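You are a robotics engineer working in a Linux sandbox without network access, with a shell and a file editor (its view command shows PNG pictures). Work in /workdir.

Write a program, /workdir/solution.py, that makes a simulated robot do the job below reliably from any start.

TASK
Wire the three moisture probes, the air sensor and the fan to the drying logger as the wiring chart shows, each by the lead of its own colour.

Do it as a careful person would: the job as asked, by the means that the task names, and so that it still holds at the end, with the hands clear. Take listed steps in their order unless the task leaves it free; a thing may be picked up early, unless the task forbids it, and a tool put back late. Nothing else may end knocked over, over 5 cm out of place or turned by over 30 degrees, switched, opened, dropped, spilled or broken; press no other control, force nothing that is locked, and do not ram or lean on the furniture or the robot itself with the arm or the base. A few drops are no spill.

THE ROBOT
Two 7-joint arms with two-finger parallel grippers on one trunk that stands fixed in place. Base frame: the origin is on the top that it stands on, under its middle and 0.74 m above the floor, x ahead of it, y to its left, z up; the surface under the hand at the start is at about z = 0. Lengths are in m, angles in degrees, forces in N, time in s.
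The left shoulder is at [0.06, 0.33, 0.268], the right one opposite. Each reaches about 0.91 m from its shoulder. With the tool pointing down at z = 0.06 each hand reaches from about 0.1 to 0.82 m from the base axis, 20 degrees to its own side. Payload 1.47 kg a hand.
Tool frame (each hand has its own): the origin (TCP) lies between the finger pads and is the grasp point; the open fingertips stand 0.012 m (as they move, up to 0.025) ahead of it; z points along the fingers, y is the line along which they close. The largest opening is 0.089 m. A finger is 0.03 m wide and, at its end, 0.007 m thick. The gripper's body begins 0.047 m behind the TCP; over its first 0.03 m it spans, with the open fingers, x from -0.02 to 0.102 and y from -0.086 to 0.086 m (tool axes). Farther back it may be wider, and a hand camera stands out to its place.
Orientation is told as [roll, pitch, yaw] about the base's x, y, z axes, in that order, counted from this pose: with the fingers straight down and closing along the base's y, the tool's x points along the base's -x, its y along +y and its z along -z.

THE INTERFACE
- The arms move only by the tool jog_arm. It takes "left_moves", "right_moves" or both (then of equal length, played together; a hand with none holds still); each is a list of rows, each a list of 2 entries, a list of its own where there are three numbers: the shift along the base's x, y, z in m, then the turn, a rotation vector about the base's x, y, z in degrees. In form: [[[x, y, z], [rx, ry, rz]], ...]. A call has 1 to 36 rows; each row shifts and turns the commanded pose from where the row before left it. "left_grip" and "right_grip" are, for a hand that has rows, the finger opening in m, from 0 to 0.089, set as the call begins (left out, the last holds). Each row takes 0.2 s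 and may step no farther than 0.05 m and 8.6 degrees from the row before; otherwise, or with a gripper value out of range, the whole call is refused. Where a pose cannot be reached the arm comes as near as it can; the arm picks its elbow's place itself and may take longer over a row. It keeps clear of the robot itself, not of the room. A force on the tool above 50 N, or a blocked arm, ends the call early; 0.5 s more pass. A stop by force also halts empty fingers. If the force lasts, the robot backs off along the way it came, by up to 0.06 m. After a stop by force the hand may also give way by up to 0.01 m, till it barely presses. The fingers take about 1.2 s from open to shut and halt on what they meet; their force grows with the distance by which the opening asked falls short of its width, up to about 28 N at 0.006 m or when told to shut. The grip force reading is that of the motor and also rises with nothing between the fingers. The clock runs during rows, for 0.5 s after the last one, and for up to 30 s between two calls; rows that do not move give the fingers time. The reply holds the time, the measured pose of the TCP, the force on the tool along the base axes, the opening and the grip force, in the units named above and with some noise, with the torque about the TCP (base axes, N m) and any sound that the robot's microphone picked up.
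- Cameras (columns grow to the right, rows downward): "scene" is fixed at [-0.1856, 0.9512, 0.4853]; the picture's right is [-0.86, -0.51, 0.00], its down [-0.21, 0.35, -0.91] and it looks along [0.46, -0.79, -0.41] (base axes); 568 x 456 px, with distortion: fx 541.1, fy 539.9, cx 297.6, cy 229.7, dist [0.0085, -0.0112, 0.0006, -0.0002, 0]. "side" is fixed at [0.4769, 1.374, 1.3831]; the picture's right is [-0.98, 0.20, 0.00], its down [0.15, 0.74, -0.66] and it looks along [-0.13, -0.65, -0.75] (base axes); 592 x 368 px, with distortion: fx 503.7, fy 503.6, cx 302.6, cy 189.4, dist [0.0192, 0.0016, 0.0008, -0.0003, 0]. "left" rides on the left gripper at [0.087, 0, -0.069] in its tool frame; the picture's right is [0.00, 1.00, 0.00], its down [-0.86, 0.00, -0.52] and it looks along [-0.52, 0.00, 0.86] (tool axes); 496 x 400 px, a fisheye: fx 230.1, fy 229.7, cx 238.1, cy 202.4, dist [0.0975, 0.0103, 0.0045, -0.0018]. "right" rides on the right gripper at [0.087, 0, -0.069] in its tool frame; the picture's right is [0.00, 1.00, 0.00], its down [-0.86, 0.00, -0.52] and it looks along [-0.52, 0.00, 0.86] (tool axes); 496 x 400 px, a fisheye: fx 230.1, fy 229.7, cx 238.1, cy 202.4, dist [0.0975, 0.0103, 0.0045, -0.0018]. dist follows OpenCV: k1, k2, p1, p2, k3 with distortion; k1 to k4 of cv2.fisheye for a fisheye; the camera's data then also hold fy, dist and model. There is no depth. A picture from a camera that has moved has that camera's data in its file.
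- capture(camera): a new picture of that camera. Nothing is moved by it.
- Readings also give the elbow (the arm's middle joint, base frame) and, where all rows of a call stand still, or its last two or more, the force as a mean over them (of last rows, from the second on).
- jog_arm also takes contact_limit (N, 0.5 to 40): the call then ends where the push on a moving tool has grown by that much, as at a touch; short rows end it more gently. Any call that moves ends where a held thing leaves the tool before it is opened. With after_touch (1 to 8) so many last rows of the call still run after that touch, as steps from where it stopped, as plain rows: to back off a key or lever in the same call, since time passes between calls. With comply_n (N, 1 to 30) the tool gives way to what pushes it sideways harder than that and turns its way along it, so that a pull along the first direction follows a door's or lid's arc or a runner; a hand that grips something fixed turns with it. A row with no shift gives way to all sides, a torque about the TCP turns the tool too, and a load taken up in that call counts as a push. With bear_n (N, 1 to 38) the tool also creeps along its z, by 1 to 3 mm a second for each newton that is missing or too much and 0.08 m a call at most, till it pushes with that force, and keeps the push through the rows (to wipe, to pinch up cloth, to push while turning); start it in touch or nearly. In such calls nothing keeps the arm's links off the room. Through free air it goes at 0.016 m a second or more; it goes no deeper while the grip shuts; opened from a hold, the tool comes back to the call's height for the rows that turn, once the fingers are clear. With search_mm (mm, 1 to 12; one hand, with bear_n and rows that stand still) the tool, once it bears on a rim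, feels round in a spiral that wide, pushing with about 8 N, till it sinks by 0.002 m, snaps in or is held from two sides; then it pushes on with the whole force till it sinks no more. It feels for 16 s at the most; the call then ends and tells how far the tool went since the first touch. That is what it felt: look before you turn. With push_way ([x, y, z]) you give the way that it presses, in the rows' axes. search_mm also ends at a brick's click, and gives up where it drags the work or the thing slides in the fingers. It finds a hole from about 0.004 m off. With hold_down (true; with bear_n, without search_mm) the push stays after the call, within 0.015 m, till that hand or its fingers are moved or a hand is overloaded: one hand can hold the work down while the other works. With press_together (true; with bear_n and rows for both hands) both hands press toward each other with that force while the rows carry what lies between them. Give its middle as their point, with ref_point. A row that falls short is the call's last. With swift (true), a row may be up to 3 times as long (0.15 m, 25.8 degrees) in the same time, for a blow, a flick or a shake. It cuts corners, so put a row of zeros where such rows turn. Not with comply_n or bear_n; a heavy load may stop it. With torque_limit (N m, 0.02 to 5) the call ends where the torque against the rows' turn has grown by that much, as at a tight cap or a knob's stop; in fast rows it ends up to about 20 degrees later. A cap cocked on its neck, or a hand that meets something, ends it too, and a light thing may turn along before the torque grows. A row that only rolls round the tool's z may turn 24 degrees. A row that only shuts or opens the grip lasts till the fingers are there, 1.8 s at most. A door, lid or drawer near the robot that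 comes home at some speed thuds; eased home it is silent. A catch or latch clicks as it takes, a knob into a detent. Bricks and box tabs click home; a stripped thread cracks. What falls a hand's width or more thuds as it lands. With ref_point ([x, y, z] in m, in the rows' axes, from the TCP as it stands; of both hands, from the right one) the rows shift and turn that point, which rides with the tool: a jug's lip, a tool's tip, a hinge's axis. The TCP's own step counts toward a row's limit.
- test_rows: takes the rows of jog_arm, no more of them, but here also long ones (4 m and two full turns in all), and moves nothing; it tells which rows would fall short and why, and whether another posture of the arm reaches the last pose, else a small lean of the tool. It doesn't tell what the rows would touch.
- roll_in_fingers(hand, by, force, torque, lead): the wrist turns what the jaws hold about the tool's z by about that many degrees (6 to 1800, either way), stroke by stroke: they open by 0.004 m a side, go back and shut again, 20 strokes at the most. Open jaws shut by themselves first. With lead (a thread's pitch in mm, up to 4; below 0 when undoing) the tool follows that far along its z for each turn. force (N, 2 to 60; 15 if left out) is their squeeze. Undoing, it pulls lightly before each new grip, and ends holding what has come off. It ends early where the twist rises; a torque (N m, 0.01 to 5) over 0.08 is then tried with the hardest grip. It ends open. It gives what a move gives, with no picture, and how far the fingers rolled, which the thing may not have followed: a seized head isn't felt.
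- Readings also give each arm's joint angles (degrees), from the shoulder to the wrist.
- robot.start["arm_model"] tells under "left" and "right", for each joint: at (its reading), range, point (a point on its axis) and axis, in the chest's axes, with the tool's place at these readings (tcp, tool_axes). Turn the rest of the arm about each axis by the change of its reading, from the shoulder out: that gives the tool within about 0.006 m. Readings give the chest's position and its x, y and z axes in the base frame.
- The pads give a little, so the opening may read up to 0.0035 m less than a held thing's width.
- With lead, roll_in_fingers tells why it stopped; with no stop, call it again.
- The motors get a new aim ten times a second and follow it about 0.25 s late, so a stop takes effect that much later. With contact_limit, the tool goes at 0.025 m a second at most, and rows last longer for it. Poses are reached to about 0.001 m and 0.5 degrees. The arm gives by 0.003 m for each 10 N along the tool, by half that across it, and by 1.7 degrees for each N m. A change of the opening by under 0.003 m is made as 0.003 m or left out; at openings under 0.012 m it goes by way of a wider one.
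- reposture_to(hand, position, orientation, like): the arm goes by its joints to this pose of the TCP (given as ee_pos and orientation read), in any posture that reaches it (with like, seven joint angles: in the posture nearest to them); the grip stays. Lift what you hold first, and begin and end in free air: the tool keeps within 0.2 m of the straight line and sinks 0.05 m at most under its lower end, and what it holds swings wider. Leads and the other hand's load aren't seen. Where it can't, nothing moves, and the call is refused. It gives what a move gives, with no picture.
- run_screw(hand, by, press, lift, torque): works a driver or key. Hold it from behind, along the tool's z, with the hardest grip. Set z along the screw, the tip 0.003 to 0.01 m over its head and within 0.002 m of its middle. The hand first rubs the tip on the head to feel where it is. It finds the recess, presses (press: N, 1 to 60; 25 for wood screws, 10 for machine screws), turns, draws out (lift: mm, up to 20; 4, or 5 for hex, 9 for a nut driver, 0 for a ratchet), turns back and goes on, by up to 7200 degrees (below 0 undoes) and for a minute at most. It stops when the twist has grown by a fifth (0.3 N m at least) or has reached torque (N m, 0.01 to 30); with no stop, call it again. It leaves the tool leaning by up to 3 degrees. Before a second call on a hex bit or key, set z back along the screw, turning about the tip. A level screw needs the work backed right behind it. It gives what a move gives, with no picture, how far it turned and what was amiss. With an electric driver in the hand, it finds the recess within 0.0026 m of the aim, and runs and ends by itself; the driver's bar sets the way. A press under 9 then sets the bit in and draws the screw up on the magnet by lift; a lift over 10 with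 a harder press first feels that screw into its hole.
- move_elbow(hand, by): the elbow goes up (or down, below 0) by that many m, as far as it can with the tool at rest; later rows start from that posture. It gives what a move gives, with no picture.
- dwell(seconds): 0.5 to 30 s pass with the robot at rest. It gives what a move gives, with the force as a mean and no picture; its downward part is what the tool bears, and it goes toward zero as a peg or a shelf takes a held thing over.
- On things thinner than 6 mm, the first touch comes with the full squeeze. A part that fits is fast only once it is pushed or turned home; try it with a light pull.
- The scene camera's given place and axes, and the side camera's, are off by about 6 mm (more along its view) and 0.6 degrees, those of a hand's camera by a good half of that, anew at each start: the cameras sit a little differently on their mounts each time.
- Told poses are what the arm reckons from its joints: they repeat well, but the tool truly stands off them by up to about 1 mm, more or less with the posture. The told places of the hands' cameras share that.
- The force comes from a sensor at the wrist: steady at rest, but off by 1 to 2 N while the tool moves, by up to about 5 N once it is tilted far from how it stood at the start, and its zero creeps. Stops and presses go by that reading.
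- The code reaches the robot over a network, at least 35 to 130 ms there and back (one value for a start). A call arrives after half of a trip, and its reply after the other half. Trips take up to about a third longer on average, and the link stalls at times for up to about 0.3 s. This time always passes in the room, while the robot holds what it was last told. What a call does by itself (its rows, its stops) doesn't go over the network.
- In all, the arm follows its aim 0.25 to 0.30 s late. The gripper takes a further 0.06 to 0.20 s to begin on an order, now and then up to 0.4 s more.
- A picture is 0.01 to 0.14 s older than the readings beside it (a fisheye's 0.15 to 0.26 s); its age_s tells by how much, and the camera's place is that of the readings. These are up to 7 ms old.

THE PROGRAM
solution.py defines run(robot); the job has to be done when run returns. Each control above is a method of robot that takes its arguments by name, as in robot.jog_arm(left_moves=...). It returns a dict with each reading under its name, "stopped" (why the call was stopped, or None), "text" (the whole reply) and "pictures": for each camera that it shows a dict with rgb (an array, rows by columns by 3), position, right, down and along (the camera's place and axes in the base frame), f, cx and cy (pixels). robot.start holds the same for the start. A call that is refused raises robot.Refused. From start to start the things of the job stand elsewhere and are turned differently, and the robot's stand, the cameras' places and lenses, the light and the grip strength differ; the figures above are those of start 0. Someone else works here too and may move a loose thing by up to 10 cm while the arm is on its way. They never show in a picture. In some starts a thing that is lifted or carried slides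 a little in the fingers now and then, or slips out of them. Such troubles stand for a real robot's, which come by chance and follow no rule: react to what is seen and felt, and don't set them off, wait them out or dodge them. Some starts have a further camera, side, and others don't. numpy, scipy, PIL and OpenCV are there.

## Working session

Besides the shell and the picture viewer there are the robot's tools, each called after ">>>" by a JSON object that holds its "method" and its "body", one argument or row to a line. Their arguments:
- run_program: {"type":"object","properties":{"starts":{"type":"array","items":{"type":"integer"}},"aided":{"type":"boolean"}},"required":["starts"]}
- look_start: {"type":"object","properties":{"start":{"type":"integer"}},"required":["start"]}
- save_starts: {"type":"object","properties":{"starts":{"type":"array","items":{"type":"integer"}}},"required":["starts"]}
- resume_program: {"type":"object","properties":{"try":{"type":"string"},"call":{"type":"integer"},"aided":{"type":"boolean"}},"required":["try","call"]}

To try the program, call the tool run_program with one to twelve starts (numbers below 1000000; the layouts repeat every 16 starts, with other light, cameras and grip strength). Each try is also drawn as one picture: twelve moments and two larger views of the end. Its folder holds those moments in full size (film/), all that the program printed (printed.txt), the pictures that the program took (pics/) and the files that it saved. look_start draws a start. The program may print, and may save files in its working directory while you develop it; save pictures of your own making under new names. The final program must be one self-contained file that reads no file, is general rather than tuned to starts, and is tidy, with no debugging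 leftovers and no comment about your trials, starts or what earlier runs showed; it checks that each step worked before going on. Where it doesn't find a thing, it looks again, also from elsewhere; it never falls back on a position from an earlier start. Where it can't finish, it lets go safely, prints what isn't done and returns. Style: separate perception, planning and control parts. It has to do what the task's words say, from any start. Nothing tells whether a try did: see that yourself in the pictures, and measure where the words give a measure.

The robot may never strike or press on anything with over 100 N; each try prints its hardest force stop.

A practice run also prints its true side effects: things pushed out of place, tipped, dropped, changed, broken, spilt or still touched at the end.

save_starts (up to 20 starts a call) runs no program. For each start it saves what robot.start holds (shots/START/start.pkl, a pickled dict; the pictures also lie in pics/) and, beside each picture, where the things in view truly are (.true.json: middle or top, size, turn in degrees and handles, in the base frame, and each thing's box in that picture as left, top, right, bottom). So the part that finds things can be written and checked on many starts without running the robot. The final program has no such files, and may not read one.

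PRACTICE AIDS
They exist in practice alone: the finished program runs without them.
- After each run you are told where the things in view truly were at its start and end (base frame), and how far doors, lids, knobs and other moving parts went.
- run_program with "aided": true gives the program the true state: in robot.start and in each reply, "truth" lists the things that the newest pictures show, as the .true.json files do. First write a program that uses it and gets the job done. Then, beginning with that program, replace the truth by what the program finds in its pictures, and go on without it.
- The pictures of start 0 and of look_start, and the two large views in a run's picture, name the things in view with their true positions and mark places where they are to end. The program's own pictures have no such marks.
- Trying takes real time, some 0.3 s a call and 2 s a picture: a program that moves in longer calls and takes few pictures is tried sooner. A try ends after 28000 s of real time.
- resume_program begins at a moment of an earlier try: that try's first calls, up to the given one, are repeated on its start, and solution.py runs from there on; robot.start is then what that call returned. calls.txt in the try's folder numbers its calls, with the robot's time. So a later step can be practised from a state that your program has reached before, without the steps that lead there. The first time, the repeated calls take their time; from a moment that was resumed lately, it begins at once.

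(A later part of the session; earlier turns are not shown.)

```bash
cd /workdir && cat src/plan.py
```

```text
# ----------------------------------------------------------------------------
# Planning: the hand's shape and its paths
# ----------------------------------------------------------------------------
FINGERTIP, FINGER_HALF_WIDTH = 0.025, 0.015
FINGER_GAP = 0.004  # from the fingers' front edge to the front of the plug's body
LEANS = (0.0, 14.0, 22.0, 30.0)
OPENING = 0.026
HOVER, TRAVEL_HEIGHT, HANG_HEIGHT = 0.12, 0.22, 0.68
COLUMN_LANE = 0.27  # base x at which a hand passes the columns and has room to turn
STAND_OFF = 0.02  # of a pin's tip from its socket
LEAD_REACH = 0.33  # how far apart a lead's plugs may be without drawing on it
LOOP_FREE = 0.13  # how far apart they must be for the cable not to curl under one of them


def hand_outline():
    """Points on the slightly open hand, in the tool frame."""
    half = OPENING / 2
    blocks = [((-0.015, 0.015), half + 0.008, (0.0, 0.024)), ((-0.015, 0.015), half + 0.035, (-0.045, -0.015)),
              ((-0.022, 0.022), 0.06, (-0.077, -0.047)), ((-0.037, 0.037), 0.06, (-0.17, -0.12, -0.077)),
              ((-0.056, -0.033), 0.03, (-0.118, -0.082)), ((0.05, 0.08, 0.112), 0.04, (-0.10, -0.066))]
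    return np.array([(x, y, z) for xs, side, zs in blocks for x in xs for z in zs for y in np.linspace(-side, side, 7)])


HAND = hand_outline()


def hand_clear(bench, poses, plugs=True, margin=0.003):
    return not bench.occupied(np.array([pose.place(HAND) for pose in poses]), margin, plugs).any()


def finger_front(lean):
    return FINGERTIP * math.sin(math.radians(lean)) + FINGER_HALF_WIDTH * math.cos(math.radians(lean))


def hand_on_plug(centre, yaw, lean):
    """The tool's pose round a level plug, as it takes one that lies on the table with 1 mm to spare."""
    drop = FINGERTIP * math.cos(math.radians(lean)) + FINGER_HALF_WIDTH * math.sin(math.radians(lean))
    along = BODY_LENGTH / 2 - FINGER_GAP - finger_front(lean)
    return tool_pose(centre + along * heading(yaw) + (drop + 0.001 - BODY_RADIUS) * UP, yaw, lean)


def hand_at_socket(row, socket, depth, lean):
    """The tool's pose when the tip of the held plug is `depth` inside the socket."""
    return hand_on_plug(socket.mouth + (depth - PIN_LENGTH[socket.lead] - BODY_LENGTH / 2) * row.ahead, row.yaw, lean)


def hand_behind_plug(row, socket, lean):
    """The pose of hand_at_socket for no depth, lowered till the fingers' front corners meet the back of the body."""
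    corner = 2 * FINGER_HALF_WIDTH * math.sin(math.radians(lean)) + 0.001 - BODY_RADIUS
    return hand_at_socket(row, socket, 0.0, lean).shifted(-max(0.0, corner + 0.002) * UP)


def least_lean(bench, plug=None, socket=None, short_by=0.0):
    """The smallest lean at which the hand has room at the plug and at the socket."""
    for lean in LEANS:
        if plug and not hand_clear(bench, [hand_on_plug(plug.centre, plug.yaw, lean)]):
            continue
        if socket and not hand_clear(bench, [hand_at_socket(bench.row, socket, PIN_LENGTH[socket.lead] - short_by, lean)], plugs=False):
            continue
        return lean
    return None


def round_columns(start, end):
    """Corners from one pose to another that keep the hand's camera off the arms' columns."""
    if abs(start.p[1] - end.p[1]) < 0.08:
        return [start, end]
    detour = [pose.shifted([COLUMN_LANE - pose.p[0], 0.0, 0.0]) for pose in (start, end) if pose.p[0] < COLUMN_LANE - 0.02]
    return [start, *detour, end]


def level_carry(bench, start, end):
    """Corners from a grasp to above an end pose: low on a short way, and on a long one with the cable lifted."""
    for height in (HOVER, TRAVEL_HEIGHT)[int(np.linalg.norm((end.p - start.p)[:2]) > 0.14):]:
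        corners = [start.raised_to(HOVER), *round_columns(start.raised_to(height), end.at_height(height)), end.at_height(HOVER)]
        if hand_clear(bench, subdivide(corners, 0.02)):
            return corners
    return None


def hanging_carry(bench, start, landing, end, lean):
    """Corners that lift a whole lead, lay its other plug at `landing` and come down above an end pose."""
    row = bench.row
    (ahead, left, _), (to_ahead, to_left, _) = row.local([start.p, landing])
    stages = [(np.clip(ahead - 0.03, -0.16, -0.1), left, 0.30, lean), (-0.13, left, HANG_HEIGHT, 60.0),
              (to_ahead + 0.04, to_left, HANG_HEIGHT, 60.0), (to_ahead + 0.04, to_left, 0.55, 45.0),
              (to_ahead - 0.08, to_left, 0.40, 20.0)]
    corners = [start.at_height(HOVER), *(tool_pose(row.point(*stage[:3]), row.yaw, stage[3]) for stage in stages), end.at_height(HOVER)]
    return corners if hand_clear(bench, subdivide(corners)) else None


# ----------------------------------------------------------------------------
# Planning: what to do next
# ----------------------------------------------------------------------------
@dataclass(eq=False)
class Move:
    """One grasp and what follows it."""
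    kind: str  # "plug in", "press" (home), "unplug", "shift" (a plug), "stow" (a whole lead) or "tow" (by the cable)
    colour: str
    grasp: Pose
    lean: float
    path: list  # corners from above the grasp to where the hand's work begins
    cost: float
    plug: Plug = None
    socket: Socket = None
    arm: object = None


class Planner:
    """Weighs every move that the table allows. `tried` holds the moves made so far."""

    def __init__(self, table, arms, tried):
        self.table, self.bench, self.row = table, table.bench, table.bench.row
        self.arms, self.tried = arms, tried
        self.spans = {colour: sorted(self.bench.left_of(socket.mouth) for socket in self.bench.ends(colour)) for colour in COLOURS}
        self.wired = tuple(colour for colour in COLOURS if len(self.seated(colour)) == 2)
        self.within_reach = {colour: [(plug, lean) for plug in self.loose(colour) if (lean := least_lean(self.bench, plug)) is not None]
                             for colour in COLOURS}

    def seated(self, colour):
        return [socket for socket in self.bench.ends(colour) if socket.state != "empty"]

    def loose(self, colour):
        return self.table.plugs.get(colour, [])[:2 - len(self.seated(colour))]

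    def clear_places(self, near, anchors=(), leaving=None, beside=0.0):
        """The best few places for a plug: free, near a point, in a hand's room and within the lead's reach of the anchors."""
        places, litter = self.table.litter(leaving)
        ahead = self.row.local(places)[:, 0]
        cost = 15.0 * litter + 1.5 * np.linalg.norm(places - near, axis=1) + 4.0 * np.abs(ahead + 0.125)
        cost[(ahead > -0.095) | (ahead < -0.21)] = np.inf
        for anchor in anchors:
            cost[(np.linalg.norm(places - anchor, axis=1) > LEAD_REACH) | (np.abs((places - anchor) @ self.row.left) < beside)] = np.inf
        for column in self.bench.columns:
            cost += 25.0 * np.clip(0.26 - np.linalg.norm(places[:, :2] - column[:2], axis=1), 0.0, None)
        best = []
        while len(best) < 3 and np.isfinite(cost.min()):
            best.append((places[cost.argmin()], cost.min()))
            cost[np.linalg.norm(places - best[-1][0], axis=1) < 0.08] = np.inf
        return best

    def depth(self, plug, earlier=()):
        """How deep a loose plug lies among cables, once the earlier leads are plugged in as well."""
        ahead, left, _ = self.row.local(plug.centre)
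        return plug.clutter + any(low - 0.03 < left < high + 0.03 or math.hypot(ahead, min(abs(left - low), abs(left - high))) < 0.09
                                  for low, high in map(self.spans.get, self.wired + earlier))

    def burial(self, order):
        """How hard the leads would be to take up in this order."""
        cost = 0.0
        for k, colour in enumerate(order):
            depths = [self.depth(plug, order[:k]) for plug, _ in self.within_reach[colour]] or [k / 2]
            cost += 3.0 * min(depths) + (max(depths) if len(depths) == 2 else 0.0)
        return cost

    def urgencies(self):
        """For each open lead, what it costs the whole job to plug it in first, and to stow it first."""
        leads, costs = self.bench.open_leads(), {}
        for colour in leads:
            orders = list(itertools.permutations(set(leads) - {colour}))
            costs[colour] = np.array([min(self.burial((colour, *order)) for order in orders),
                                      min(map(self.burial, orders)) + self.burial((colour,)) + 1.5])
        least = np.min(list(costs.values()))
        return {colour: (-15.0, np.inf) if self.seated(colour) else 5.0 * (cost - least) for colour, cost in costs.items()}

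    def plug_ins(self, plug):
        partners = [other for other in self.loose(plug.colour) if other is not plug]
        for socket, far_socket in itertools.permutations(self.bench.ends(plug.colour)):
            lean = least_lean(self.bench, plug, socket)
            if socket.state != "empty" or lean is None:
                continue
            grasp, ready = hand_on_plug(plug.centre, plug.yaw, lean), hand_at_socket(self.row, socket, -STAND_OFF, lean)
            ways = []
            if far_socket.state != "empty":
                ways.append((level_carry(self.bench, grasp, ready), 1.5 * plug.clutter))
            else:
                for landing, litter in self.clear_places(far_socket.mouth, [socket.mouth], plug.colour, LOOP_FREE):
                    ways.append((hanging_carry(self.bench, grasp, landing, ready, lean), 0.5 * litter + 1.5 * self.depth(plug)))
                if partners and np.linalg.norm(partners[0].centre - socket.mouth) < LEAD_REACH:
                    ways.append((level_carry(self.bench, grasp, ready), 3.5 + 1.5 * self.depth(plug)))
            for path, cost in ways:
                if path:
                    cost += 0.3 * np.linalg.norm(socket.mouth - plug.centre) + lean / 100
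                    yield Move("plug in", plug.colour, grasp, lean, path + [ready], cost, plug, socket)

    def stows(self, plug, lean):
        """Ways to lay a whole lead at a free end of the table, where the other leads will not bury it."""
        bench, grasp = self.bench, hand_on_plug(plug.centre, plug.yaw, lean)
        places, litter = self.table.litter(plug.colour)
        taken = [bench.left_of(other.centre) for colour in self.table.plugs if colour != plug.colour for other in self.loose(colour)]
        taken += itertools.chain(*self.spans.values())
        for edge, side in ((max(taken), 1), (min(taken), -1)):
            spots = [np.linalg.norm(places - self.row.point(-0.08, edge + side * gap, 0.0), axis=1).argmin() for gap in (0.09, 0.18)]
            landing, place = places[spots]
            down = hand_on_plug(place, self.row.yaw, lean)
            path = hanging_carry(bench, grasp, landing, down, lean)
            if path and np.linalg.norm(place - landing) > 0.06:
                way_back = min(abs(bench.left_of(place) - left) for left in self.spans[plug.colour])
                cost = 8.0 * litter[spots].sum() + 12.0 * max(0.0, way_back - 0.22) + 1.5 * self.depth(plug)
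                yield Move("stow", plug.colour, grasp, lean, path + [down], cost, plug)

    def layings(self, colour, start, lean):
        """Ways from a pose to lay a held plug on a clear place, near by or near its socket: (corners, cost)."""
        target = min((socket.mouth for socket in self.bench.ends(colour) if socket.state == "empty"),
                     key=lambda mouth: np.linalg.norm(mouth - start.p))
        anchors = [socket.mouth for socket in self.seated(colour)]
        for near in (start.p * [1, 1, 0], target):
            for place, litter in self.clear_places(near, anchors):
                down = hand_on_plug(place, self.row.yaw, lean)
                path = level_carry(self.bench, start, down)
                if path and hand_clear(self.bench, [down]):
                    yield path + [down], 0.5 * litter + 2.0 * np.linalg.norm(place - target)

    def laying_places(self, arm, move):
        """Where an arm can lay the plug that it holds, the best place first."""
        options = [(cost + arm.chain.track([arm.aim] + subdivide([arm.aim, *path], 0.06, 12.0), arm.joints[None])[1], path[-1])
                   for path, cost in self.layings(move.colour, arm.aim, move.lean)]
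        return [place for cost, place in sorted(options, key=lambda option: option[0]) if np.isfinite(cost)]

    def shifts(self, plug, lean):
        grasp = hand_on_plug(plug.centre, plug.yaw, lean)
        for path, cost in self.layings(plug.colour, grasp, lean):
            yield Move("shift", plug.colour, grasp, lean, path, 2.8 + cost + 4.0 * (plug.clutter == COVERED), plug)

    def unpluggings(self, socket):
        """Ways to take a lead out again, so as to lift it by that end."""
        lean = least_lean(self.bench, socket=socket)
        if lean is not None:
            grasp, out = (hand_at_socket(self.row, socket, depth, lean) for depth in (PIN_LENGTH[socket.lead], -STAND_OFF))
            for place, litter in self.clear_places(socket.mouth, [socket.mouth]):
                down = hand_on_plug(place, self.row.yaw, lean)
                path = level_carry(self.bench, out, down)
                if path and hand_clear(self.bench, [down]):
                    yield Move("unplug", socket.lead, grasp, lean, [out, *path, down], 4.5 + 0.5 * litter, socket=socket)

    def tows(self, colour):
        plugs, anchors = self.loose(colour), [socket.mouth for socket in self.seated(colour)]
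        options = []
        for spot, yaw in self.table.cable_spots(colour):
            if plugs:
                hanging = min(np.linalg.norm(plug.centre - spot) for plug in plugs) + 0.05
                cost = 6.0 * abs(hanging - 0.12)
            else:
                hanging, cost = 0.22, -self.row.local(spot)[0]
            cost += sum(8.0 * max(0.0, 0.2 - np.linalg.norm(anchor - spot)) for anchor in anchors)
            for facing in (yaw, yaw + 180.0):
                grasp = tool_pose([spot[0], spot[1], FINGERTIP + 0.0005], facing)
                if hanging > 0.085 and hand_clear(self.bench, [grasp]):
                    options.append((cost + abs(wrap(facing - self.row.yaw)) / 120, grasp, min(hanging, 0.24)))
        chosen = []
        for cost, grasp, hanging in sorted(options, key=lambda option: option[0]):
            if len(chosen) < 6 and all(np.linalg.norm(grasp.p - other.p) > 0.025 for other in chosen):
                chosen.append(grasp)
                for place, litter in self.clear_places(grasp.p, anchors, colour)[:2]:
                    over, behind = (Pose(place + along * self.row.ahead, grasp.R) for along in (0.03, -0.06))
                    path = [pose.at_height(height) for pose, height in
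                            ((grasp, hanging + 0.07), (over, hanging + 0.07), (over, hanging + 0.03), (behind, 0.04))]
                    if hand_clear(self.bench, subdivide(path)):
                        yield Move("tow", colour, grasp, 0.0, path, 6.0 + cost + 0.3 * litter)

    def presses(self, socket):
        lean = least_lean(self.bench, socket=socket, short_by=BODY_LENGTH - FINGER_GAP)
        if lean is not None:
            behind = hand_behind_plug(self.row, socket, lean).shifted(-BODY_LENGTH * self.row.ahead)
            yield Move("press", socket.lead, behind, lean, [behind.at_height(HOVER), behind], 0.0, socket=socket)

    def moves(self, colour):
        seated = self.seated(colour)
        for socket in seated:
            if socket.state == "partly":
                yield from self.presses(socket)
            elif len(seated) == 1:
                yield from self.unpluggings(socket)
        for plug, lean in self.within_reach[colour]:
            yield from self.shifts(plug, lean)
            if plug.clutter != COVERED:
                yield from self.plug_ins(plug)
                yield from self.stows(plug, lean)
        if len(seated) < 2:
            yield from self.tows(colour)

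    def cost_with(self, move, arm):
        """A move's cost with one arm, short of the arm's postures."""
        across = max(-arm.outward * pose.p[1] for pose in move.path)
        cost = move.cost + (max(0.0, across) / 0.25) ** 2 if across < 0.36 else np.inf
        for old in self.tried:
            if (old.kind, old.colour) == (move.kind, move.colour):
                same_arm, same_place = old.arm is arm, np.linalg.norm(old.grasp.p - move.grasp.p) < 0.02
                cost += 0.3 + 0.6 * (same_arm and old.socket is move.socket) + same_place * (2.5 if same_arm else 1.5)
        return cost

    def best_move(self):
        options = []
        for colour, (plugging, stowing) in self.urgencies().items():
            options += [((stowing if move.kind == "stow" else plugging) + self.cost_with(move, arm), move, arm)
                        for move in self.moves(colour) for arm in self.arms]
        best, least, weighed = None, np.inf, 0
        for cost, move, arm in sorted(options, key=lambda option: option[0]):
            if cost + 0.3 >= least or (best and weighed >= 14):
                break
            weighed += 1
            hover = move.grasp.at_height(HOVER)
            cost += arm.chain.route([hover] + subdivide([hover, move.grasp, *move.path], 0.06, 12.0))[1]
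            if cost < least:
                best, least = replace(move, arm=arm), cost
        return best
```

```bash
cd /workdir && cp final_023.py solution.py && md5sum solution.py && python3 -m py_compile solution.py && grep -n "open(\|pickle\|imwrite\|truth\|log(" solution.py | head; python3 -m pyflakes solution.py 2>&1 | head
```

```text
9e28947fabe109f493ee0b743915c6c7  solution.py
437:    return np.corrcoef(*flat)[0, 1] - 0.5 * abs(math.log(a.shape[1] / b.shape[1]))
509:        logs = np.log(cv2.GaussianBlur(view.rgb, (0, 0), 0.6) + 6.0)
python3.13: No module named pyflakes
```

>>> {"method": "run_program", "body": {
  "starts": [1042,1043,1044,1045,1047,1048,1049,1050,1051,1052,1053,1054]
}}

```text
start 1042: the program ran to its end; ended at 2537 s after 1310 calls; force stops 0; side effects: none; picture: runs/045_start1042/film.png
truly, at the start (base frame, m): blue lead middle [0.164, 0.027, 0.003]; blue plug middle [0.256, 0.102, 0.007], turned -83.0 degrees; blue plug middle [0.271, -0.023, 0.007], turned -83.0 degrees; white lead middle [0.187, -0.145, 0.003]; white plug middle [0.284, -0.077, 0.007], turned -87.0 degrees; white plug middle [0.291, -0.202, 0.007], turned -87.0 degrees; red lead middle [0.208, -0.303, 0.003]; red plug middle [0.306, -0.236, 0.007], turned -88.0 degrees; red plug middle [0.31, -0.362, 0.007], turned -88.0 degrees; black lead middle [0.213, -0.511, 0.005]; black plug middle [0.278, -0.424, 0.007], turned -71.0 degrees; black plug middle [0.32, -0.543, 0.008], turned -73.0 degrees; yellow lead middle [0.219, -0.609, 0.003]; yellow plug middle [0.337, -0.609, 0.007], turned -124.0 degrees; yellow plug middle [0.27, -0.717, 0.007], turned -123.0 degrees; wiring chart middle [0.638, -0.453, 0.169], turned -99.0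 degrees
truly, at the end (base frame, m): blue lead middle [0.294, -0.112, 0.014]; blue plug middle [0.395, -0.015, 0.045], turned -90.0 degrees; blue plug middle [0.395, -0.212, 0.045], turned -90.0 degrees; white lead middle [0.287, -0.414, 0.022]; white plug middle [0.395, -0.5, 0.045], turned 90.0 degrees; white plug middle [0.395, -0.344, 0.045], turned -90.0 degrees; red lead middle [0.288, -0.089, 0.02]; red plug middle [0.395, 0.08, 0.045], turned -90.0 degrees; red plug middle [0.395, -0.256, 0.045], turned -90.0 degrees; black lead middle [0.292, -0.506, 0.021]; black plug middle [0.385, -0.62, 0.045], turned 90.0 degrees; black plug middle [0.385, -0.388, 0.045], turned -90.0 degrees; yellow lead middle [0.307, -0.164, 0.032]; yellow plug middle [0.395, -0.11, 0.045], turned -90.0 degrees; yellow plug middle [0.395, -0.3, 0.045], turned -90.0 degrees
A view is left out: reposture_to was refused: it found no way there; nothing moved.
Trying again: the right arm fell short.
Trying again: the yellow plug did not find its socket.
All five leads are plugged in as the chart shows.

start 1043: the program ran to its end; ended at 2261 s after 1095 calls; force stops 0; side effects: none; picture: runs/045_start1043/film.png
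truly, at the start (base frame, m): blue lead middle [0.21, 0.203, 0.003]; blue plug middle [0.284, 0.295, 0.007], turned -71.0 degrees; blue plug middle [0.326, 0.176, 0.007], turned -71.0 degrees; white lead middle [0.251, 0.058, 0.003]; white plug middle [0.349, 0.124, 0.007], turned -88.0 degrees; white plug middle [0.353, -0.002, 0.007], turned -88.0 degrees; red lead middle [0.189, -0.093, 0.003]; red plug middle [0.294, -0.039, 0.007], turned -95.0 degrees; red plug middle [0.283, -0.165, 0.007], turned -95.0 degrees; black lead middle [0.244, -0.211, 0.004]; black plug middle [0.352, -0.12, 0.007], turned -120.0 degrees; black plug middle [0.28, -0.3, 0.007], turned -161.0 degrees; yellow lead middle [0.165, -0.469, 0.003]; yellow plug middle [0.265, -0.406, 0.007], turned -90.0 degrees; yellow plug middle [0.265, -0.532, 0.007], turned -90.0 degrees; wiring chart middle [0.619, -0.297, 0.169], turned -99.0 degrees
truly, at the end (base frame, m): blue lead middle [0.29, 0.09, 0.021]; blue plug middle [0.395, -0.012, 0.045], turned 90.0 degrees; blue plug middle [0.395, 0.185, 0.045], turned -90.0 degrees; white lead middle [0.293, -0.24, 0.03]; white plug middle [0.395, -0.3, 0.045], turned -90.0 degrees; white plug middle [0.395, -0.144, 0.045], turned -90.0 degrees; red lead middle [0.299, 0.084, 0.032]; red plug middle [0.395, 0.28, 0.045], turned -90.0 degrees; red plug middle [0.395, -0.056, 0.045], turned 90.0 degrees; black lead middle [0.326, -0.275, 0.027]; black plug middle [0.385, -0.188, 0.045], turned -90.0 degrees; black plug middle [0.384, -0.42, 0.044], turned 89.0 degrees; yellow lead middle [0.282, -0.007, 0.016]; yellow plug middle [0.395, 0.09, 0.045], turned -90.0 degrees; yellow plug middle [0.395, -0.1, 0.045], turned -90.0 degrees
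All five leads are plugged in as the chart shows.

start 1044: the program ran to its end; ended at 2158 s after 1056 calls; force stops 0; side effects: none; picture: runs/045_start1044/film.png
truly, at the start (base frame, m): blue lead middle [0.262, 0.417, 0.003]; blue plug middle [0.377, 0.445, 0.007], turned -108.0 degrees; blue plug middle [0.338, 0.326, 0.007], turned -108.0 degrees; white lead middle [0.189, 0.172, 0.003]; white plug middle [0.291, 0.231, 0.007], turned -92.0 degrees; white plug middle [0.287, 0.105, 0.007], turned -92.0 degrees; red lead middle [0.232, 0.016, 0.003]; red plug middle [0.335, 0.066, 0.007], turned -96.0 degrees; red plug middle [0.328, -0.057, 0.007], turned -98.0 degrees; black lead middle [0.228, -0.042, 0.003]; black plug middle [0.319, 0.021, 0.007], turned -88.0 degrees; black plug middle [0.316, -0.104, 0.007], turned -91.0 degrees; yellow lead middle [0.206, -0.19, 0.003]; yellow plug middle [0.324, -0.181, 0.007], turned -118.0 degrees; yellow plug middle [0.265, -0.292, 0.007], turned -118.0 degrees; wiring chart middle [0.621, -0.082, 0.169], turned -106.0 degrees
truly, at the end (base frame, m): blue lead middle [0.289, 0.187, 0.023]; blue plug middle [0.395, 0.285, 0.045], turned -90.0 degrees; blue plug middle [0.395, 0.088, 0.045], turned -90.0 degrees; white lead middle [0.29, -0.119, 0.025]; white plug middle [0.395, -0.044, 0.045], turned -90.0 degrees; white plug middle [0.395, -0.2, 0.045], turned -90.0 degrees; red lead middle [0.295, 0.247, 0.029]; red plug middle [0.395, 0.38, 0.045], turned 90.0 degrees; red plug middle [0.395, 0.044, 0.045], turned -90.0 degrees; black lead middle [0.289, -0.205, 0.021]; black plug middle [0.385, -0.32, 0.045], turned 90.0 degrees; black plug middle [0.385, -0.088,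 0.045], turned -90.0 degrees; yellow lead middle [0.286, 0.088, 0.022]; yellow plug middle [0.395, 0.0, 0.045], turned -90.0 degrees; yellow plug middle [0.395, 0.19, 0.045], turned -90.0 degrees
All five leads are plugged in as the chart shows.

start 1045: the program ran to its end; ended at 1982 s after 1051 calls; force stops 0; side effects: none; picture: runs/045_start1045/film.png
truly, at the start (base frame, m): blue lead middle [0.244, 0.072, 0.003]; blue plug middle [0.327, 0.156, 0.007], turned -77.0 degrees; blue plug middle [0.356, 0.033, 0.007], turned -77.0 degrees; white lead middle [0.223, -0.127, 0.003]; white plug middle [0.319, -0.058, 0.007], turned -86.0 degrees; white plug middle [0.328, -0.184, 0.007], turned -86.0 degrees; red lead middle [0.243, -0.312, 0.003]; red plug middle [0.336, -0.236, 0.007], turned -83.0 degrees; red plug middle [0.349, -0.36, 0.007], turned -83.0 degrees; black lead middle [0.203, -0.448, 0.004]; black plug middle [0.301, -0.408, 0.007], turned -103.0 degrees; black plug middle [0.276, -0.529, 0.007], turned -103.0 degrees; yellow lead middle [0.158, -0.628, 0.003]; yellow plug middle [0.264, -0.576, 0.007], turned -96.0 degrees; yellow plug middle [0.251, -0.701, 0.007], turned -96.0 degrees
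truly, at the end (base frame, m): blue lead middle [0.297, -0.147, 0.032]; blue plug middle [0.395, -0.015, 0.045], turned -90.0 degrees; blue plug middle [0.395, -0.212, 0.045], turned 90.0 degrees; white lead middle [0.297, -0.447, 0.029]; white plug middle [0.395, -0.344, 0.045], turned -90.0 degrees; white plug middle [0.394, -0.5, 0.045], turned 90.0 degrees; red lead middle [0.295, -0.078, 0.019]; red plug middle [0.395, -0.256, 0.045], turned -90.0 degrees; red plug middle [0.395, 0.08, 0.045], turned 90.0 degrees; black lead middle [0.287, -0.498, 0.021]; black plug middle [0.385, -0.62, 0.045], turned 90.0 degrees; black plug middle [0.385, -0.388, 0.045], turned -90.0 degrees; yellow lead middle [0.258, -0.222, 0.023]; yellow plug middle [0.395, -0.11, 0.045], turned 90.0 degrees; yellow plug middle [0.395, -0.3, 0.045], turned -90.0 degrees
A view is left out: reposture_to was refused: it found no way there; nothing moved.
All five leads are plugged in as the chart shows.

start 1047: the program ran to its end; ended at 2231 s after 1097 calls; force stops 0; side effects: none; picture: runs/045_start1047/film.png
truly, at the start (base frame, m): blue lead middle [0.114, 0.533, 0.003]; blue plug middle [0.219, 0.588, 0.007], turned -95.0 degrees; blue plug middle [0.209, 0.462, 0.007], turned -95.0 degrees; white lead middle [0.225, 0.393, 0.003]; white plug middle [0.344, 0.436, 0.007], turned -112.0 degrees; white plug middle [0.297, 0.319, 0.007], turned -112.0 degrees; red lead middle [0.216, 0.204, 0.003]; red plug middle [0.321, 0.252, 0.007], turned -92.0 degrees; red plug middle [0.312, 0.136, 0.007], turned -98.0 degrees; black lead middle [0.213, 0.109, 0.003]; black plug middle [0.309, 0.156, 0.007], turned -104.0 degrees; black plug middle [0.299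, 0.034, 0.007], turned -95.0 degrees; yellow lead middle [0.255, -0.139, 0.003]; yellow plug middle [0.348, -0.066, 0.007], turned -84.0 degrees; yellow plug middle [0.361, -0.191, 0.007], turned -84.0 degrees; wiring chart middle [0.666, 0.047, 0.169], turned -93.0 degrees
truly, at the end (base frame, m): blue lead middle [0.303, 0.354, 0.02]; blue plug middle [0.395, 0.485, 0.045], turned -90.0 degrees; blue plug middle [0.395, 0.288, 0.045], turned 90.0 degrees; white lead middle [0.272, 0.066, 0.056]; white plug middle [0.395, 0.0, 0.045], turned 90.0 degrees; white plug middle [0.395, 0.156, 0.045], turned -90.0 degrees; red lead middle [0.291, 0.397, 0.033]; red plug middle [0.395, 0.244, 0.045], turned -90.0 degrees; red plug middle [0.395, 0.58, 0.045], turned -90.0 degrees; black lead middle [0.295, -0.005, 0.015]; black plug middle [0.385, 0.112, 0.045], turned -90.0 degrees; black plug middle [0.385, -0.12, 0.045], turned -90.0 degrees; yellow lead middle [0.289, 0.314, 0.029]; yellow plug middle [0.395, 0.2, 0.045], turned -90.0 degrees; yellow plug middle [0.395, 0.39, 0.045], turned -90.0 degrees
All five leads are plugged in as the chart shows.

start 1048: the program ran to its end; ended at 1886 s after 974 calls; force stops 0; side effects: none; picture: runs/045_start1048/film.png
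truly, at the start (base frame, m): blue lead middle [0.244, 0.402, 0.003]; blue plug middle [0.348, 0.457, 0.007], turned -94.0 degrees; blue plug middle [0.339, 0.331, 0.007], turned -94.0 degrees; white lead middle [0.216, 0.168, 0.003]; white plug middle [0.301, 0.25, 0.007], turned -78.0 degrees; white plug middle [0.327, 0.127, 0.007], turned -78.0 degrees; red lead middle [0.236, 0.008, 0.003]; red plug middle [0.331, 0.078, 0.007], turned -86.0 degrees; red plug middle [0.341, -0.048, 0.007], turned -86.0 degrees; black lead middle [0.167, -0.124, 0.003]; black plug middle [0.239, -0.042, 0.007], turned -76.0 degrees; black plug middle [0.269, -0.164, 0.007], turned -76.0 degrees; yellow lead middle [0.224, -0.363, 0.003]; yellow plug middle [0.336, -0.322, 0.007], turned -102.0 degrees; yellow plug middle [0.309, -0.446, 0.007], turned -102.0 degrees; wiring chart middle [0.625, -0.117, 0.169], turned -86.0 degrees
truly, at the end (base frame, m): blue lead middle [0.287, 0.177, 0.017]; blue plug middle [0.395, 0.285, 0.045], turned -90.0 degrees; blue plug middle [0.395, 0.088, 0.045], turned -90.0 degrees; white lead middle [0.29, -0.142, 0.038]; white plug middle [0.395, -0.2, 0.045], turned -90.0 degrees; white plug middle [0.395, -0.044, 0.045], turned -90.0 degrees; red lead middle [0.302, 0.23, 0.023]; red plug middle [0.395, 0.044, 0.045], turned -90.0 degrees; red plug middle [0.395, 0.38, 0.045], turned 90.0 degrees; black lead middle [0.289, -0.205, 0.021]; black plug middle [0.385, -0.32, 0.045], turned 90.0 degrees; black plug middle [0.385, -0.088, 0.045], turned -90.0 degrees; yellow lead middle [0.283, 0.093, 0.022]; yellow plug middle [0.395, 0.0, 0.045], turned 90.0 degrees; yellow plug middle [0.395, 0.19, 0.045], turned -90.0 degrees
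All five leads are plugged in as the chart shows.

start 1049: the program ran to its end; ended at 2172 s after 1093 calls; force stops 0; side effects: none; picture: runs/045_start1049/film.png
truly, at the start (base frame, m): blue lead middle [0.136, 0.578, 0.003]; blue plug middle [0.254, 0.584, 0.007], turned -119.0 degrees; blue plug middle [0.193, 0.474, 0.007], turned -119.0 degrees; white lead middle [0.23, 0.369, 0.003]; white plug middle [0.328, 0.435, 0.007], turned -88.0 degrees; white plug middle [0.332, 0.309, 0.007], turned -88.0 degrees; red lead middle [0.219, 0.095, 0.003]; red plug middle [0.318, 0.159, 0.007], turned -90.0 degrees; red plug middle [0.32, 0.032, 0.007], turned -89.0 degrees; black lead middle [0.265, 0.127, 0.004]; black plug middle [0.348, 0.201, 0.007], turned -83.0 degrees; black plug middle [0.362, 0.074, 0.007], turned -84.0 degrees; yellow lead middle [0.138, -0.115, 0.003]; yellow plug middle [0.246, -0.065, 0.007], turned -97.0 degrees; yellow plug middle [0.229, -0.19, 0.007], turned -97.0 degrees; wiring chart middle [0.633, 0.026, 0.169], turned -84.0 degrees
truly, at the end (base frame, m): blue lead middle [0.303, 0.363, 0.026]; blue plug middle [0.395, 0.485, 0.045], turned -90.0 degrees; blue plug middle [0.395, 0.288, 0.045], turned 90.0 degrees; white lead middle [0.284, 0.089, 0.022]; white plug middle [0.395, 0.0, 0.045], turned 90.0 degrees; white plug middle [0.395, 0.156, 0.045], turned -90.0 degrees; red lead middle [0.282, 0.415, 0.021]; red plug middle [0.395, 0.58, 0.045], turned 90.0 degrees; red plug middle [0.395, 0.244, 0.045], turned -90.0 degrees; black lead middle [0.293, -0.005, 0.021]; black plug middle [0.385, -0.12, 0.045], turned 90.0 degrees; black plug middle [0.384, 0.112, 0.044], turned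 -90.0 degrees; yellow lead middle [0.292, 0.322, 0.027]; yellow plug middle [0.395, 0.2, 0.045], turned -90.0 degrees; yellow plug middle [0.395, 0.39, 0.045], turned -90.0 degrees
A view is left out: reposture_to was refused: it found no way there; nothing moved.
All five leads are plugged in as the chart shows.

start 1050: the program ran to its end; ended at 2092 s after 1045 calls; force stops 0; side effects: none; picture: runs/045_start1050/film.png
truly, at the start (base frame, m): blue lead middle [0.168, 0.565, 0.003]; blue plug middle [0.279, 0.605, 0.007], turned -102.0 degrees; blue plug middle [0.252, 0.482, 0.007], turned -102.0 degrees; white lead middle [0.22, 0.257, 0.005]; white plug middle [0.305, 0.343, 0.007], turned -76.0 degrees; white plug middle [0.329, 0.219, 0.007], turned -78.0 degrees; red lead middle [0.239, 0.246, 0.003]; red plug middle [0.35, 0.298, 0.007], turned -94.0 degrees; red plug middle [0.324, 0.17, 0.007], turned -97.0 degrees; black lead middle [0.135, 0.078, 0.003]; black plug middle [0.212, 0.156, 0.007], turned -79.0 degrees; black plug middle [0.235, 0.032, 0.007], turned -79.0 degrees; yellow lead middle [0.232, -0.174, 0.003]; yellow plug middle [0.311, -0.085, 0.007], turned -74.0 degrees; yellow plug middle [0.346, -0.207, 0.007], turned -74.0 degrees; wiring chart middle [0.631, 0.055, 0.169], turned -97.0 degrees
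truly, at the end (base frame, m): blue lead middle [0.288, 0.384, 0.019]; blue plug middle [0.395, 0.288, 0.045], turned -90.0 degrees; blue plug middle [0.395, 0.485, 0.045], turned 90.0 degrees; white lead middle [0.271, 0.053, 0.055]; white plug middle [0.395, 0.0, 0.045], turned 90.0 degrees; white plug middle [0.395, 0.156, 0.045], turned -90.0 degrees; red lead middle [0.297, 0.39, 0.034]; red plug middle [0.395, 0.244, 0.045], turned -90.0 degrees; red plug middle [0.395, 0.58, 0.045], turned 90.0 degrees; black lead middle [0.29, -0.006, 0.021]; black plug middle [0.385, -0.12, 0.045], turned 90.0 degrees; black plug middle [0.385, 0.112, 0.045], turned -90.0 degrees; yellow lead middle [0.293, 0.336, 0.042]; yellow plug middle [0.395, 0.39, 0.045], turned 90.0 degrees; yellow plug middle [0.395, 0.2, 0.045], turned -90.0 degrees
All five leads are plugged in as the chart shows.

start 1051: the program ran to its end; ended at 2158 s after 1069 calls; force stops 0; side effects: none; picture: runs/045_start1051/film.png
truly, at the start (base frame, m): blue lead middle [0.238, 0.228, 0.003]; blue plug middle [0.356, 0.235, 0.007], turned -119.0 degrees; blue plug middle [0.295, 0.125, 0.007], turned -119.0 degrees; white lead middle [0.166, -0.005, 0.003]; white plug middle [0.275, 0.042, 0.007], turned -99.0 degrees; white plug middle [0.256, -0.082, 0.007], turned -99.0 degrees; red lead middle [0.22, -0.191, 0.003]; red plug middle [0.319, -0.126, 0.007], turned -89.0 degrees; red plug middle [0.321, -0.252, 0.007], turned -89.0 degrees; black lead middle [0.229, -0.388, 0.003]; black plug middle [0.312, -0.316, 0.007], turned -84.0 degrees; black plug middle [0.325, -0.442, 0.007], turned -84.0 degrees; yellow lead middle [0.127, -0.501, 0.003]; yellow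 plug middle [0.241, -0.476, 0.007], turned -109.0 degrees; yellow plug middle [0.203, -0.589, 0.007], turned -107.0 degrees; wiring chart middle [0.624, -0.368, 0.169], turned -100.0 degrees
truly, at the end (base frame, m): blue lead middle [0.287, -0.012, 0.021]; blue plug middle [0.395, -0.112, 0.045], turned 90.0 degrees; blue plug middle [0.395, 0.085, 0.045], turned -90.0 degrees; white lead middle [0.291, -0.338, 0.035]; white plug middle [0.395, -0.4, 0.045], turned -90.0 degrees; white plug middle [0.395, -0.244, 0.045], turned -90.0 degrees; red lead middle [0.289, -0.002, 0.033]; red plug middle [0.395, -0.156, 0.045], turned 90.0 degrees; red plug middle [0.395, 0.18, 0.045], turned -90.0 degrees; black lead middle [0.291, -0.406, 0.02]; black plug middle [0.385, -0.52, 0.045], turned 90.0 degrees; black plug middle [0.385, -0.288, 0.045], turned -90.0 degrees; yellow lead middle [0.301, -0.067, 0.028]; yellow plug middle [0.395, -0.01, 0.045], turned 90.0 degrees; yellow plug middle [0.395, -0.2, 0.045], turned -90.0 degrees
All five leads are plugged in as the chart shows.

start 1052: the program ran to its end; ended at 2130 s after 1059 calls; force stops 0; side effects: none; picture: runs/045_start1052/film.png
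truly, at the start (base frame, m): blue lead middle [0.216, 0.307, 0.003]; blue plug middle [0.291, 0.398, 0.007], turned -72.0 degrees; blue plug middle [0.331, 0.279, 0.007], turned -71.0 degrees; white lead middle [0.255, 0.108, 0.004]; white plug middle [0.371, 0.143, 0.007], turned -101.0 degrees; white plug middle [0.347, 0.019, 0.007], turned -101.0 degrees; red lead middle [0.218, 0.018, 0.003]; red plug middle [0.318, 0.083, 0.007], turned -89.0 degrees; red plug middle [0.32, -0.043, 0.007], turned -89.0 degrees; black lead middle [0.258, -0.161, 0.003]; black plug middle [0.345, -0.094, 0.007], turned -88.0 degrees; black plug middle [0.35, -0.22, 0.007], turned -88.0 degrees; yellow lead middle [0.266, -0.406, 0.003]; yellow plug middle [0.318, -0.3, 0.007], turned -58.0 degrees; yellow plug middle [0.385, -0.407, 0.007], turned -58.0 degrees; wiring chart middle [0.649, -0.172, 0.169], turned -89.0 degrees
truly, at the end (base frame, m): blue lead middle [0.288, 0.188, 0.02]; blue plug middle [0.395, 0.088, 0.045], turned 90.0 degrees; blue plug middle [0.395, 0.285, 0.045], turned -90.0 degrees; white lead middle [0.289, -0.131, 0.035]; white plug middle [0.395, -0.2, 0.045], turned -90.0 degrees; white plug middle [0.395, -0.044, 0.045], turned -90.0 degrees; red lead middle [0.291, 0.186, 0.03]; red plug middle [0.395, 0.38, 0.045], turned -90.0 degrees; red plug middle [0.395, 0.044, 0.045], turned 90.0 degrees; black lead middle [0.299, -0.231, 0.022]; black plug middle [0.385, -0.088, 0.045], turned -90.0 degrees; black plug middle [0.385, -0.32, 0.045], turned 90.0 degrees; yellow lead middle [0.3, 0.129, 0.027]; yellow plug middle [0.395, 0.19, 0.045], turned 90.0 degrees; yellow plug middle [0.395, 0.0, 0.045], turned -90.0 degrees
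All five leads are plugged in as the chart shows.

start 1053: the program ran to its end; ended at 2083 s after 1053 calls; force stops 0; side effects: none; picture: runs/045_start1053/film.png
truly, at the start (base frame, m): blue lead middle [0.121, 0.486, 0.003]; blue plug middle [0.178, 0.59, 0.007], turned -61.0 degrees; blue plug middle [0.239, 0.479, 0.007], turned -61.0 degrees; white lead middle [0.239, 0.371, 0.003]; white plug middle [0.345, 0.423, 0.007], turned -96.0 degrees; white plug middle [0.333, 0.298, 0.007], turned -96.0 degrees; red lead middle [0.238, 0.195, 0.003]; red plug middle [0.338, 0.26, 0.007], turned -89.0 degrees; red plug middle [0.34, 0.134, 0.007], turned -89.0 degrees; black lead middle [0.157, 0.066, 0.003]; black plug middle [0.219, 0.156, 0.007], turned -69.0 degrees; black plug middle [0.263, 0.039, 0.007], turned -69.0 degrees; yellow lead middle [0.229, -0.182, 0.003]; yellow plug middle [0.303, -0.09, 0.007], turned -71.0 degrees; yellow plug middle [0.344, -0.209, 0.007], turned -71.0 degrees; wiring chart middle [0.649, 0.106, 0.169], turned -83.0 degrees
truly, at the end (base frame, m): blue lead middle [0.306, 0.355, 0.024]; blue plug middle [0.395, 0.485, 0.045], turned -90.0 degrees; blue plug middle [0.395, 0.288, 0.045], turned 90.0 degrees; white lead middle [0.271, 0.054, 0.055]; white plug middle [0.395, 0.0, 0.045], turned 90.0 degrees; white plug middle [0.395, 0.156, 0.045], turned -90.0 degrees; red lead middle [0.277, 0.421, 0.021]; red plug middle [0.395, 0.244, 0.045], turned -90.0 degrees; red plug middle [0.395, 0.58, 0.045], turned 90.0 degrees; black lead middle [0.29, -0.006, 0.021]; black plug middle [0.385, -0.12, 0.045], turned 90.0 degrees; black plug middle [0.385, 0.112, 0.045], turned -90.0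 degrees; yellow lead middle [0.298, 0.325, 0.033]; yellow plug middle [0.395, 0.39, 0.045], turned 90.0 degrees; yellow plug middle [0.395, 0.2, 0.045], turned -90.0 degrees
A view is left out: reposture_to was refused: it found no way there; nothing moved.
All five leads are plugged in as the chart shows.

start 1054: the program ran to its end; ended at 2121 s after 1079 calls; force stops 0; side effects: none; picture: runs/045_start1054/film.png
truly, at the start (base frame, m): blue lead middle [0.123, 0.03, 0.003]; blue plug middle [0.214, 0.106, 0.007], turned -83.0 degrees; blue plug middle [0.231, -0.019, 0.007], turned -83.0 degrees; white lead middle [0.189, -0.147, 0.003]; white plug middle [0.283, -0.074, 0.007], turned -84.0 degrees; white plug middle [0.296, -0.2, 0.007], turned -84.0 degrees; red lead middle [0.217, -0.305, 0.003]; red plug middle [0.314, -0.236, 0.007], turned -87.0 degrees; red plug middle [0.321, -0.362, 0.007], turned -87.0 degrees; black lead middle [0.15, -0.486, 0.003]; black plug middle [0.21, -0.394, 0.007], turned -68.0 degrees; black plug middle [0.258, -0.51, 0.007], turned -68.0 degrees; yellow lead middle [0.277, -0.75, 0.003]; yellow plug middle [0.343, -0.652, 0.007], turned -66.0 degrees; yellow plug middle [0.394, -0.767, 0.007], turned -66.0 degrees; wiring chart middle [0.644, -0.397, 0.169], turned -91.0 degrees
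truly, at the end (base frame, m): blue lead middle [0.294, -0.113, 0.014]; blue plug middle [0.395, -0.015, 0.045], turned -90.0 degrees; blue plug middle [0.395, -0.212, 0.045], turned -90.0 degrees; white lead middle [0.289, -0.413, 0.022]; white plug middle [0.395, -0.5, 0.045], turned 90.0 degrees; white plug middle [0.395, -0.344, 0.045], turned -90.0 degrees; red lead middle [0.292, -0.089, 0.02]; red plug middle [0.395, 0.08, 0.045], turned -90.0 degrees; red plug middle [0.395, -0.256, 0.045], turned -90.0 degrees; black lead middle [0.291, -0.507, 0.022]; black plug middle [0.385, -0.62, 0.045], turned 90.0 degrees; black plug middle [0.385, -0.388, 0.045], turned -90.0 degrees; yellow lead middle [0.288, -0.188, 0.026]; yellow plug middle [0.395, -0.3, 0.045], turned -90.0 degrees; yellow plug middle [0.395, -0.11, 0.045], turned -90.0 degrees
All five leads are plugged in as the chart shows.
```

```bash
cd /workdir && ls runs/045_start1043 runs/045_start1043/film && ls runs/045_start1043/pics | tail -14 && tail -3 runs/045_start1043/calls.txt && tail -3 runs/045_start1049/calls.txt && head -3 runs/045_start1043/calls.txt; echo; grep -n "snap\|pop\|thud" runs/044_start1040/log.txt | cut -c1-200 | head -30; cat src/dev.py
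```

```text
runs/045_start1043:
calls.txt
film
film.png
pics
printed.txt
solution.py

runs/045_start1043/film:
00_0s.png
01_48s.png
02_124s.png
03_195s.png
04_317s.png
05_501s.png
06_771s.png
07_959s.png
08_1186s.png
09_1465s.png
10_2004s.png
11_2261s.png
943_right.json
943_right.png
965_right.json
965_right.png
969_right.json
969_right.png
974_right.json
974_right.png
982_left.json
982_left.png
988_left.json
988_left.png
998_right.json
998_right.png
1088 2258.8 s reposture_to
1089 2259.9 s reposture_to
1090 2261.2 s jog_arm
1090 2167.5 s reposture_to
1091 2169.7 s reposture_to
1092 2171.7 s jog_arm
1 1.4 s reposture_to
2 3.1 s reposture_to
3 4.4 s jog_arm

677:    jog l 815.3 [0.3831, 0.2, 0.0636] [0.0, -0.1, -0.1] F [-15.03, 0.46, -0.61] w 0.0141 [55, -5, -34, 154, -6, 31, -154]   ['heard: snap']
836:    jog l 983.9 [0.3826, 0.3898, 0.0638] [-0.1, 0.2, 0.2] F [-15.22, 0.19, -0.5] w 0.0144 [53, -18, -68, 156, -30, 35, -168]   ['heard: snap']
986:    jog l 1173.7 [0.3825, 0.1119, 0.0636] [0.0, -0.2, 0.3] F [-13.68, 0.01, -0.5] w 0.0144 [44, 2, -10, 145, 1, 32, -146]   ['heard: snap']
1346:    jog l 1507.4 [0.3504, 0.1127, 0.0634] [0.1, 0.0, 0.0] F [0.1, 0.07, 0.33] w 0.0144 [60, -2, -24, 150, -2, 32, -142]   ['heard: pop']
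1739:    jog r 1990.5 [0.3822, 0.1123, 0.0641] [0.1, -0.3, 0.2] F [-20.16, 1.94, -3.21] w 0.0141 [49, 27, 5, 110, -4, 43, -124]   ['heard: snap']
2117:    jog r 2366.6 [0.3743, -0.1195, 0.0678] [-0.3, -22.1, 0.0] F [-15.5, -0.08, -1.73] w 0.0141 [47, -4, -15, 157, -58, 15, -93]   ['heard: snap']
2286:    jog l 2564.0 [0.3831, 0.156, 0.0641] [-0.3, 0.3, 0.1] F [-15.96, 1.29, 0.06] w 0.0141 [61, -1, -33, 150, -1, 32, -151]   ['heard: snap']
2429:    jog l 2700.2 [0.3784, 0.0, 0.0694] [-0.2, -13.9, 0.0] F [-10.17, -0.02, 0.34] w 0.0141 [51, 9, -3, 138, -24, 25, -111]   ['heard: snap']
2618:    jog l 2906.7 [0.3826, 0.4851, 0.0635] [-0.3, 0.1, 0.0] F [-8.84, 0.31, 0.06] w 0.0144 [-68, -4, 42, 151, 5, 32, 150]   ['heard: snap']
2791:    jog l 3070.8 [0.3817, 0.2876, 0.0633] [-0.1, -0.1, 0.4] F [-16.3, 0.18, 1.14] w 0.0144 [-44, -14, 56, 157, 22, 33, 172]   ['heard: snap']
2963:    jog l 3267.6 [0.3812, 0.58, 0.0637] [0.0, 0.2, -0.2] F [-12.86, 0.02, 0.83] w 0.0144 [-47, 5, 9, 142, -2, 33, 143]   ['heard: snap']
3130:    jog l 3431.7 [0.3831, 0.244, 0.0639] [-0.2, 0.0, -0.1] F [-13.69, 0.33, -0.34] w 0.0141 [-59, -27, 79, 154, 43, 40, 163]   ['heard: snap']


_LOG = open("log.txt", "w")
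def log(*a):
    _LOG.write(" ".join(str(x) for x in a) + "\n"); _LOG.flush()
np.set_printoptions(suppress=True, precision=4, linewidth=200)
_call = Rig.call
_N = [0]
def _logged(self, control, **arguments):
    try:
        out = _call(self, control, **arguments)
    except Setback as e:
        log("   REFUSED", e, np.round(arguments.get("position", 0), 3), np.round(arguments.get("like", 0))); raise
    r = self.reading; _N[0] += 1
    h = arguments.get("hand") or ("left" if "left_moves" in arguments else "right")
    extra = {k: v for k, v in arguments.items() if k in ("contact_limit", "left_grip", "right_grip", "bear_n", "search_mm")}
    log("   ", control[:3], h[0], r["time"], r[h + "_ee_pos"], r[h + "_orientation"], "F", r.get(h + "_mean force", r[h + "_force"]), "w", r[h + "_width"],
        np.round(r[h + "_joint angles"]).astype(int).tolist(), extra or "", (r["stopped"] or "")[:110], [l for l in r["text"].split("\n") if l.startswith("heard") or "short" in l] or "")
    return out
Rig.call = _logged

import pickle, time as _time, traceback
def _wrap(cls, name, after=None, before=None):
    f = getattr(cls, name) if isinstance(cls, type) else cls[name]
    def g(*a, **k):
        if before: before(*a, **k)
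        out = f(*a, **k)
        if after: after(out, *a, **k)
        return out
    if isinstance(cls, type): setattr(cls, name, g)
    else: cls[name] = g
def print(*a): log("PRINT", *a)
_V = [0]
def _looked(v, job, arm):
    _V[0] += 1; log("LOOK", _V[0], arm.side, job.rig.reading["time"], arm.pose.p)
_wrap(Job, "look", _looked)
def _sockets(out, job):
    log("SOCKETS", [(s.device[:3], (s.mouth * 1000).round(1).tolist()) for s in job.bench.sockets], {a.side: np.r_[a.mount[:3] * 1000, a.mount[3:]].round(2).tolist() for a in job.arms})
_wrap(Job, "find_sockets", _sockets)
def _wiring(out, job):
    log("WIRING", [s.lead for s in job.bench.sockets]); pickle.dump(dict(row=(job.bench.row.origin, job.bench.row.yaw), sockets=[vars(s) for s in job.bench.sockets], mounts={a.side: a.mount for a in job.arms}), open("bench.pkl", "wb"))
_wrap(Job, "read_wiring", _wiring)
_S = [0]
def _survey(out, job, *a):
    _S[0] += 1
    log("SURVEY", _S[0], job.rig.reading["time"], "".join(s.state[0] for s in job.bench.sockets), {c: [(p.centre[:2].round(3).tolist(), round(p.yaw), round(float(p.score), 2), p.clutter) for p in ps] for c, ps in job.table.plugs.items()})
    t = job.table; best = np.full(t.points.shape[:2], 9.0); im = np.zeros(t.points.shape, np.float32)
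    for sh in t.pictures:
        rgb, ok = sh.view.sample(t.points); d = np.where(ok, np.abs(t.points[..., 1] - sh.view.place[1]), 9); k = d < best; im[k] = rgb[k]; best[k] = d[k]
    cv2.imwrite("map%02d.png" % _S[0], np.clip(im * 1.25, 0, 255).astype(np.uint8)[::-1, ::-1, ::-1])
_wrap(Job, "survey", _survey)
def _move(job, m):
    log("MOVE", job.rig.reading["time"], m.kind, m.colour, m.arm.side, "lean", m.lean, "at", m.grasp.p, "to", m.socket and (m.socket.device, m.socket.mouth), "hang" if max(c.p[2] for c in m.path) > 0.6 else "", m.path[3].p if max(c.p[2] for c in m.path) > 0.6 else m.path[-1].p)
_wrap(Job, "perform", before=_move)
_wrap(globals(), "protrusion", lambda out, sh, row, s: log("PROT", s.lead, s.device, out and round(out * 1000, 1)))
_wrap(Job, "take_plug", lambda out, job, m: log("TAKEN", round(out * 1000, 2), m.arm.width))
def _fit(out, sh, *a):
    if sh.view.place[2] < 0.22: log("CLOSE", out.colour, out.centre, round(out.yaw, 1), round(out.score, 2), clutter_at(sh, out))
_wrap(globals(), "fit_plug", _fit)
_wrap(Insertion, "enter", lambda out, i: log("ENTERED", i.socket.lead, round(i.depth * 1000, 1)))
_wrap(Insertion, "push", lambda out, i, *a: log("PUSHED" if a[0] > 20 else "POKED", i.socket.lead, i.snapped, a, round(i.depth * 1000, 1), (i.arm.force - i.zero_force).round(1)))
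_run = run
def run(robot):
    import builtins
    try: _run(robot)
    except Exception: log(traceback.format_exc()); builtins.print(traceback.format_exc()[-400:])
    log("CPU", _time.process_time(), "MB", __import__("resource").getrusage(0).ru_maxrss // 1024)
```

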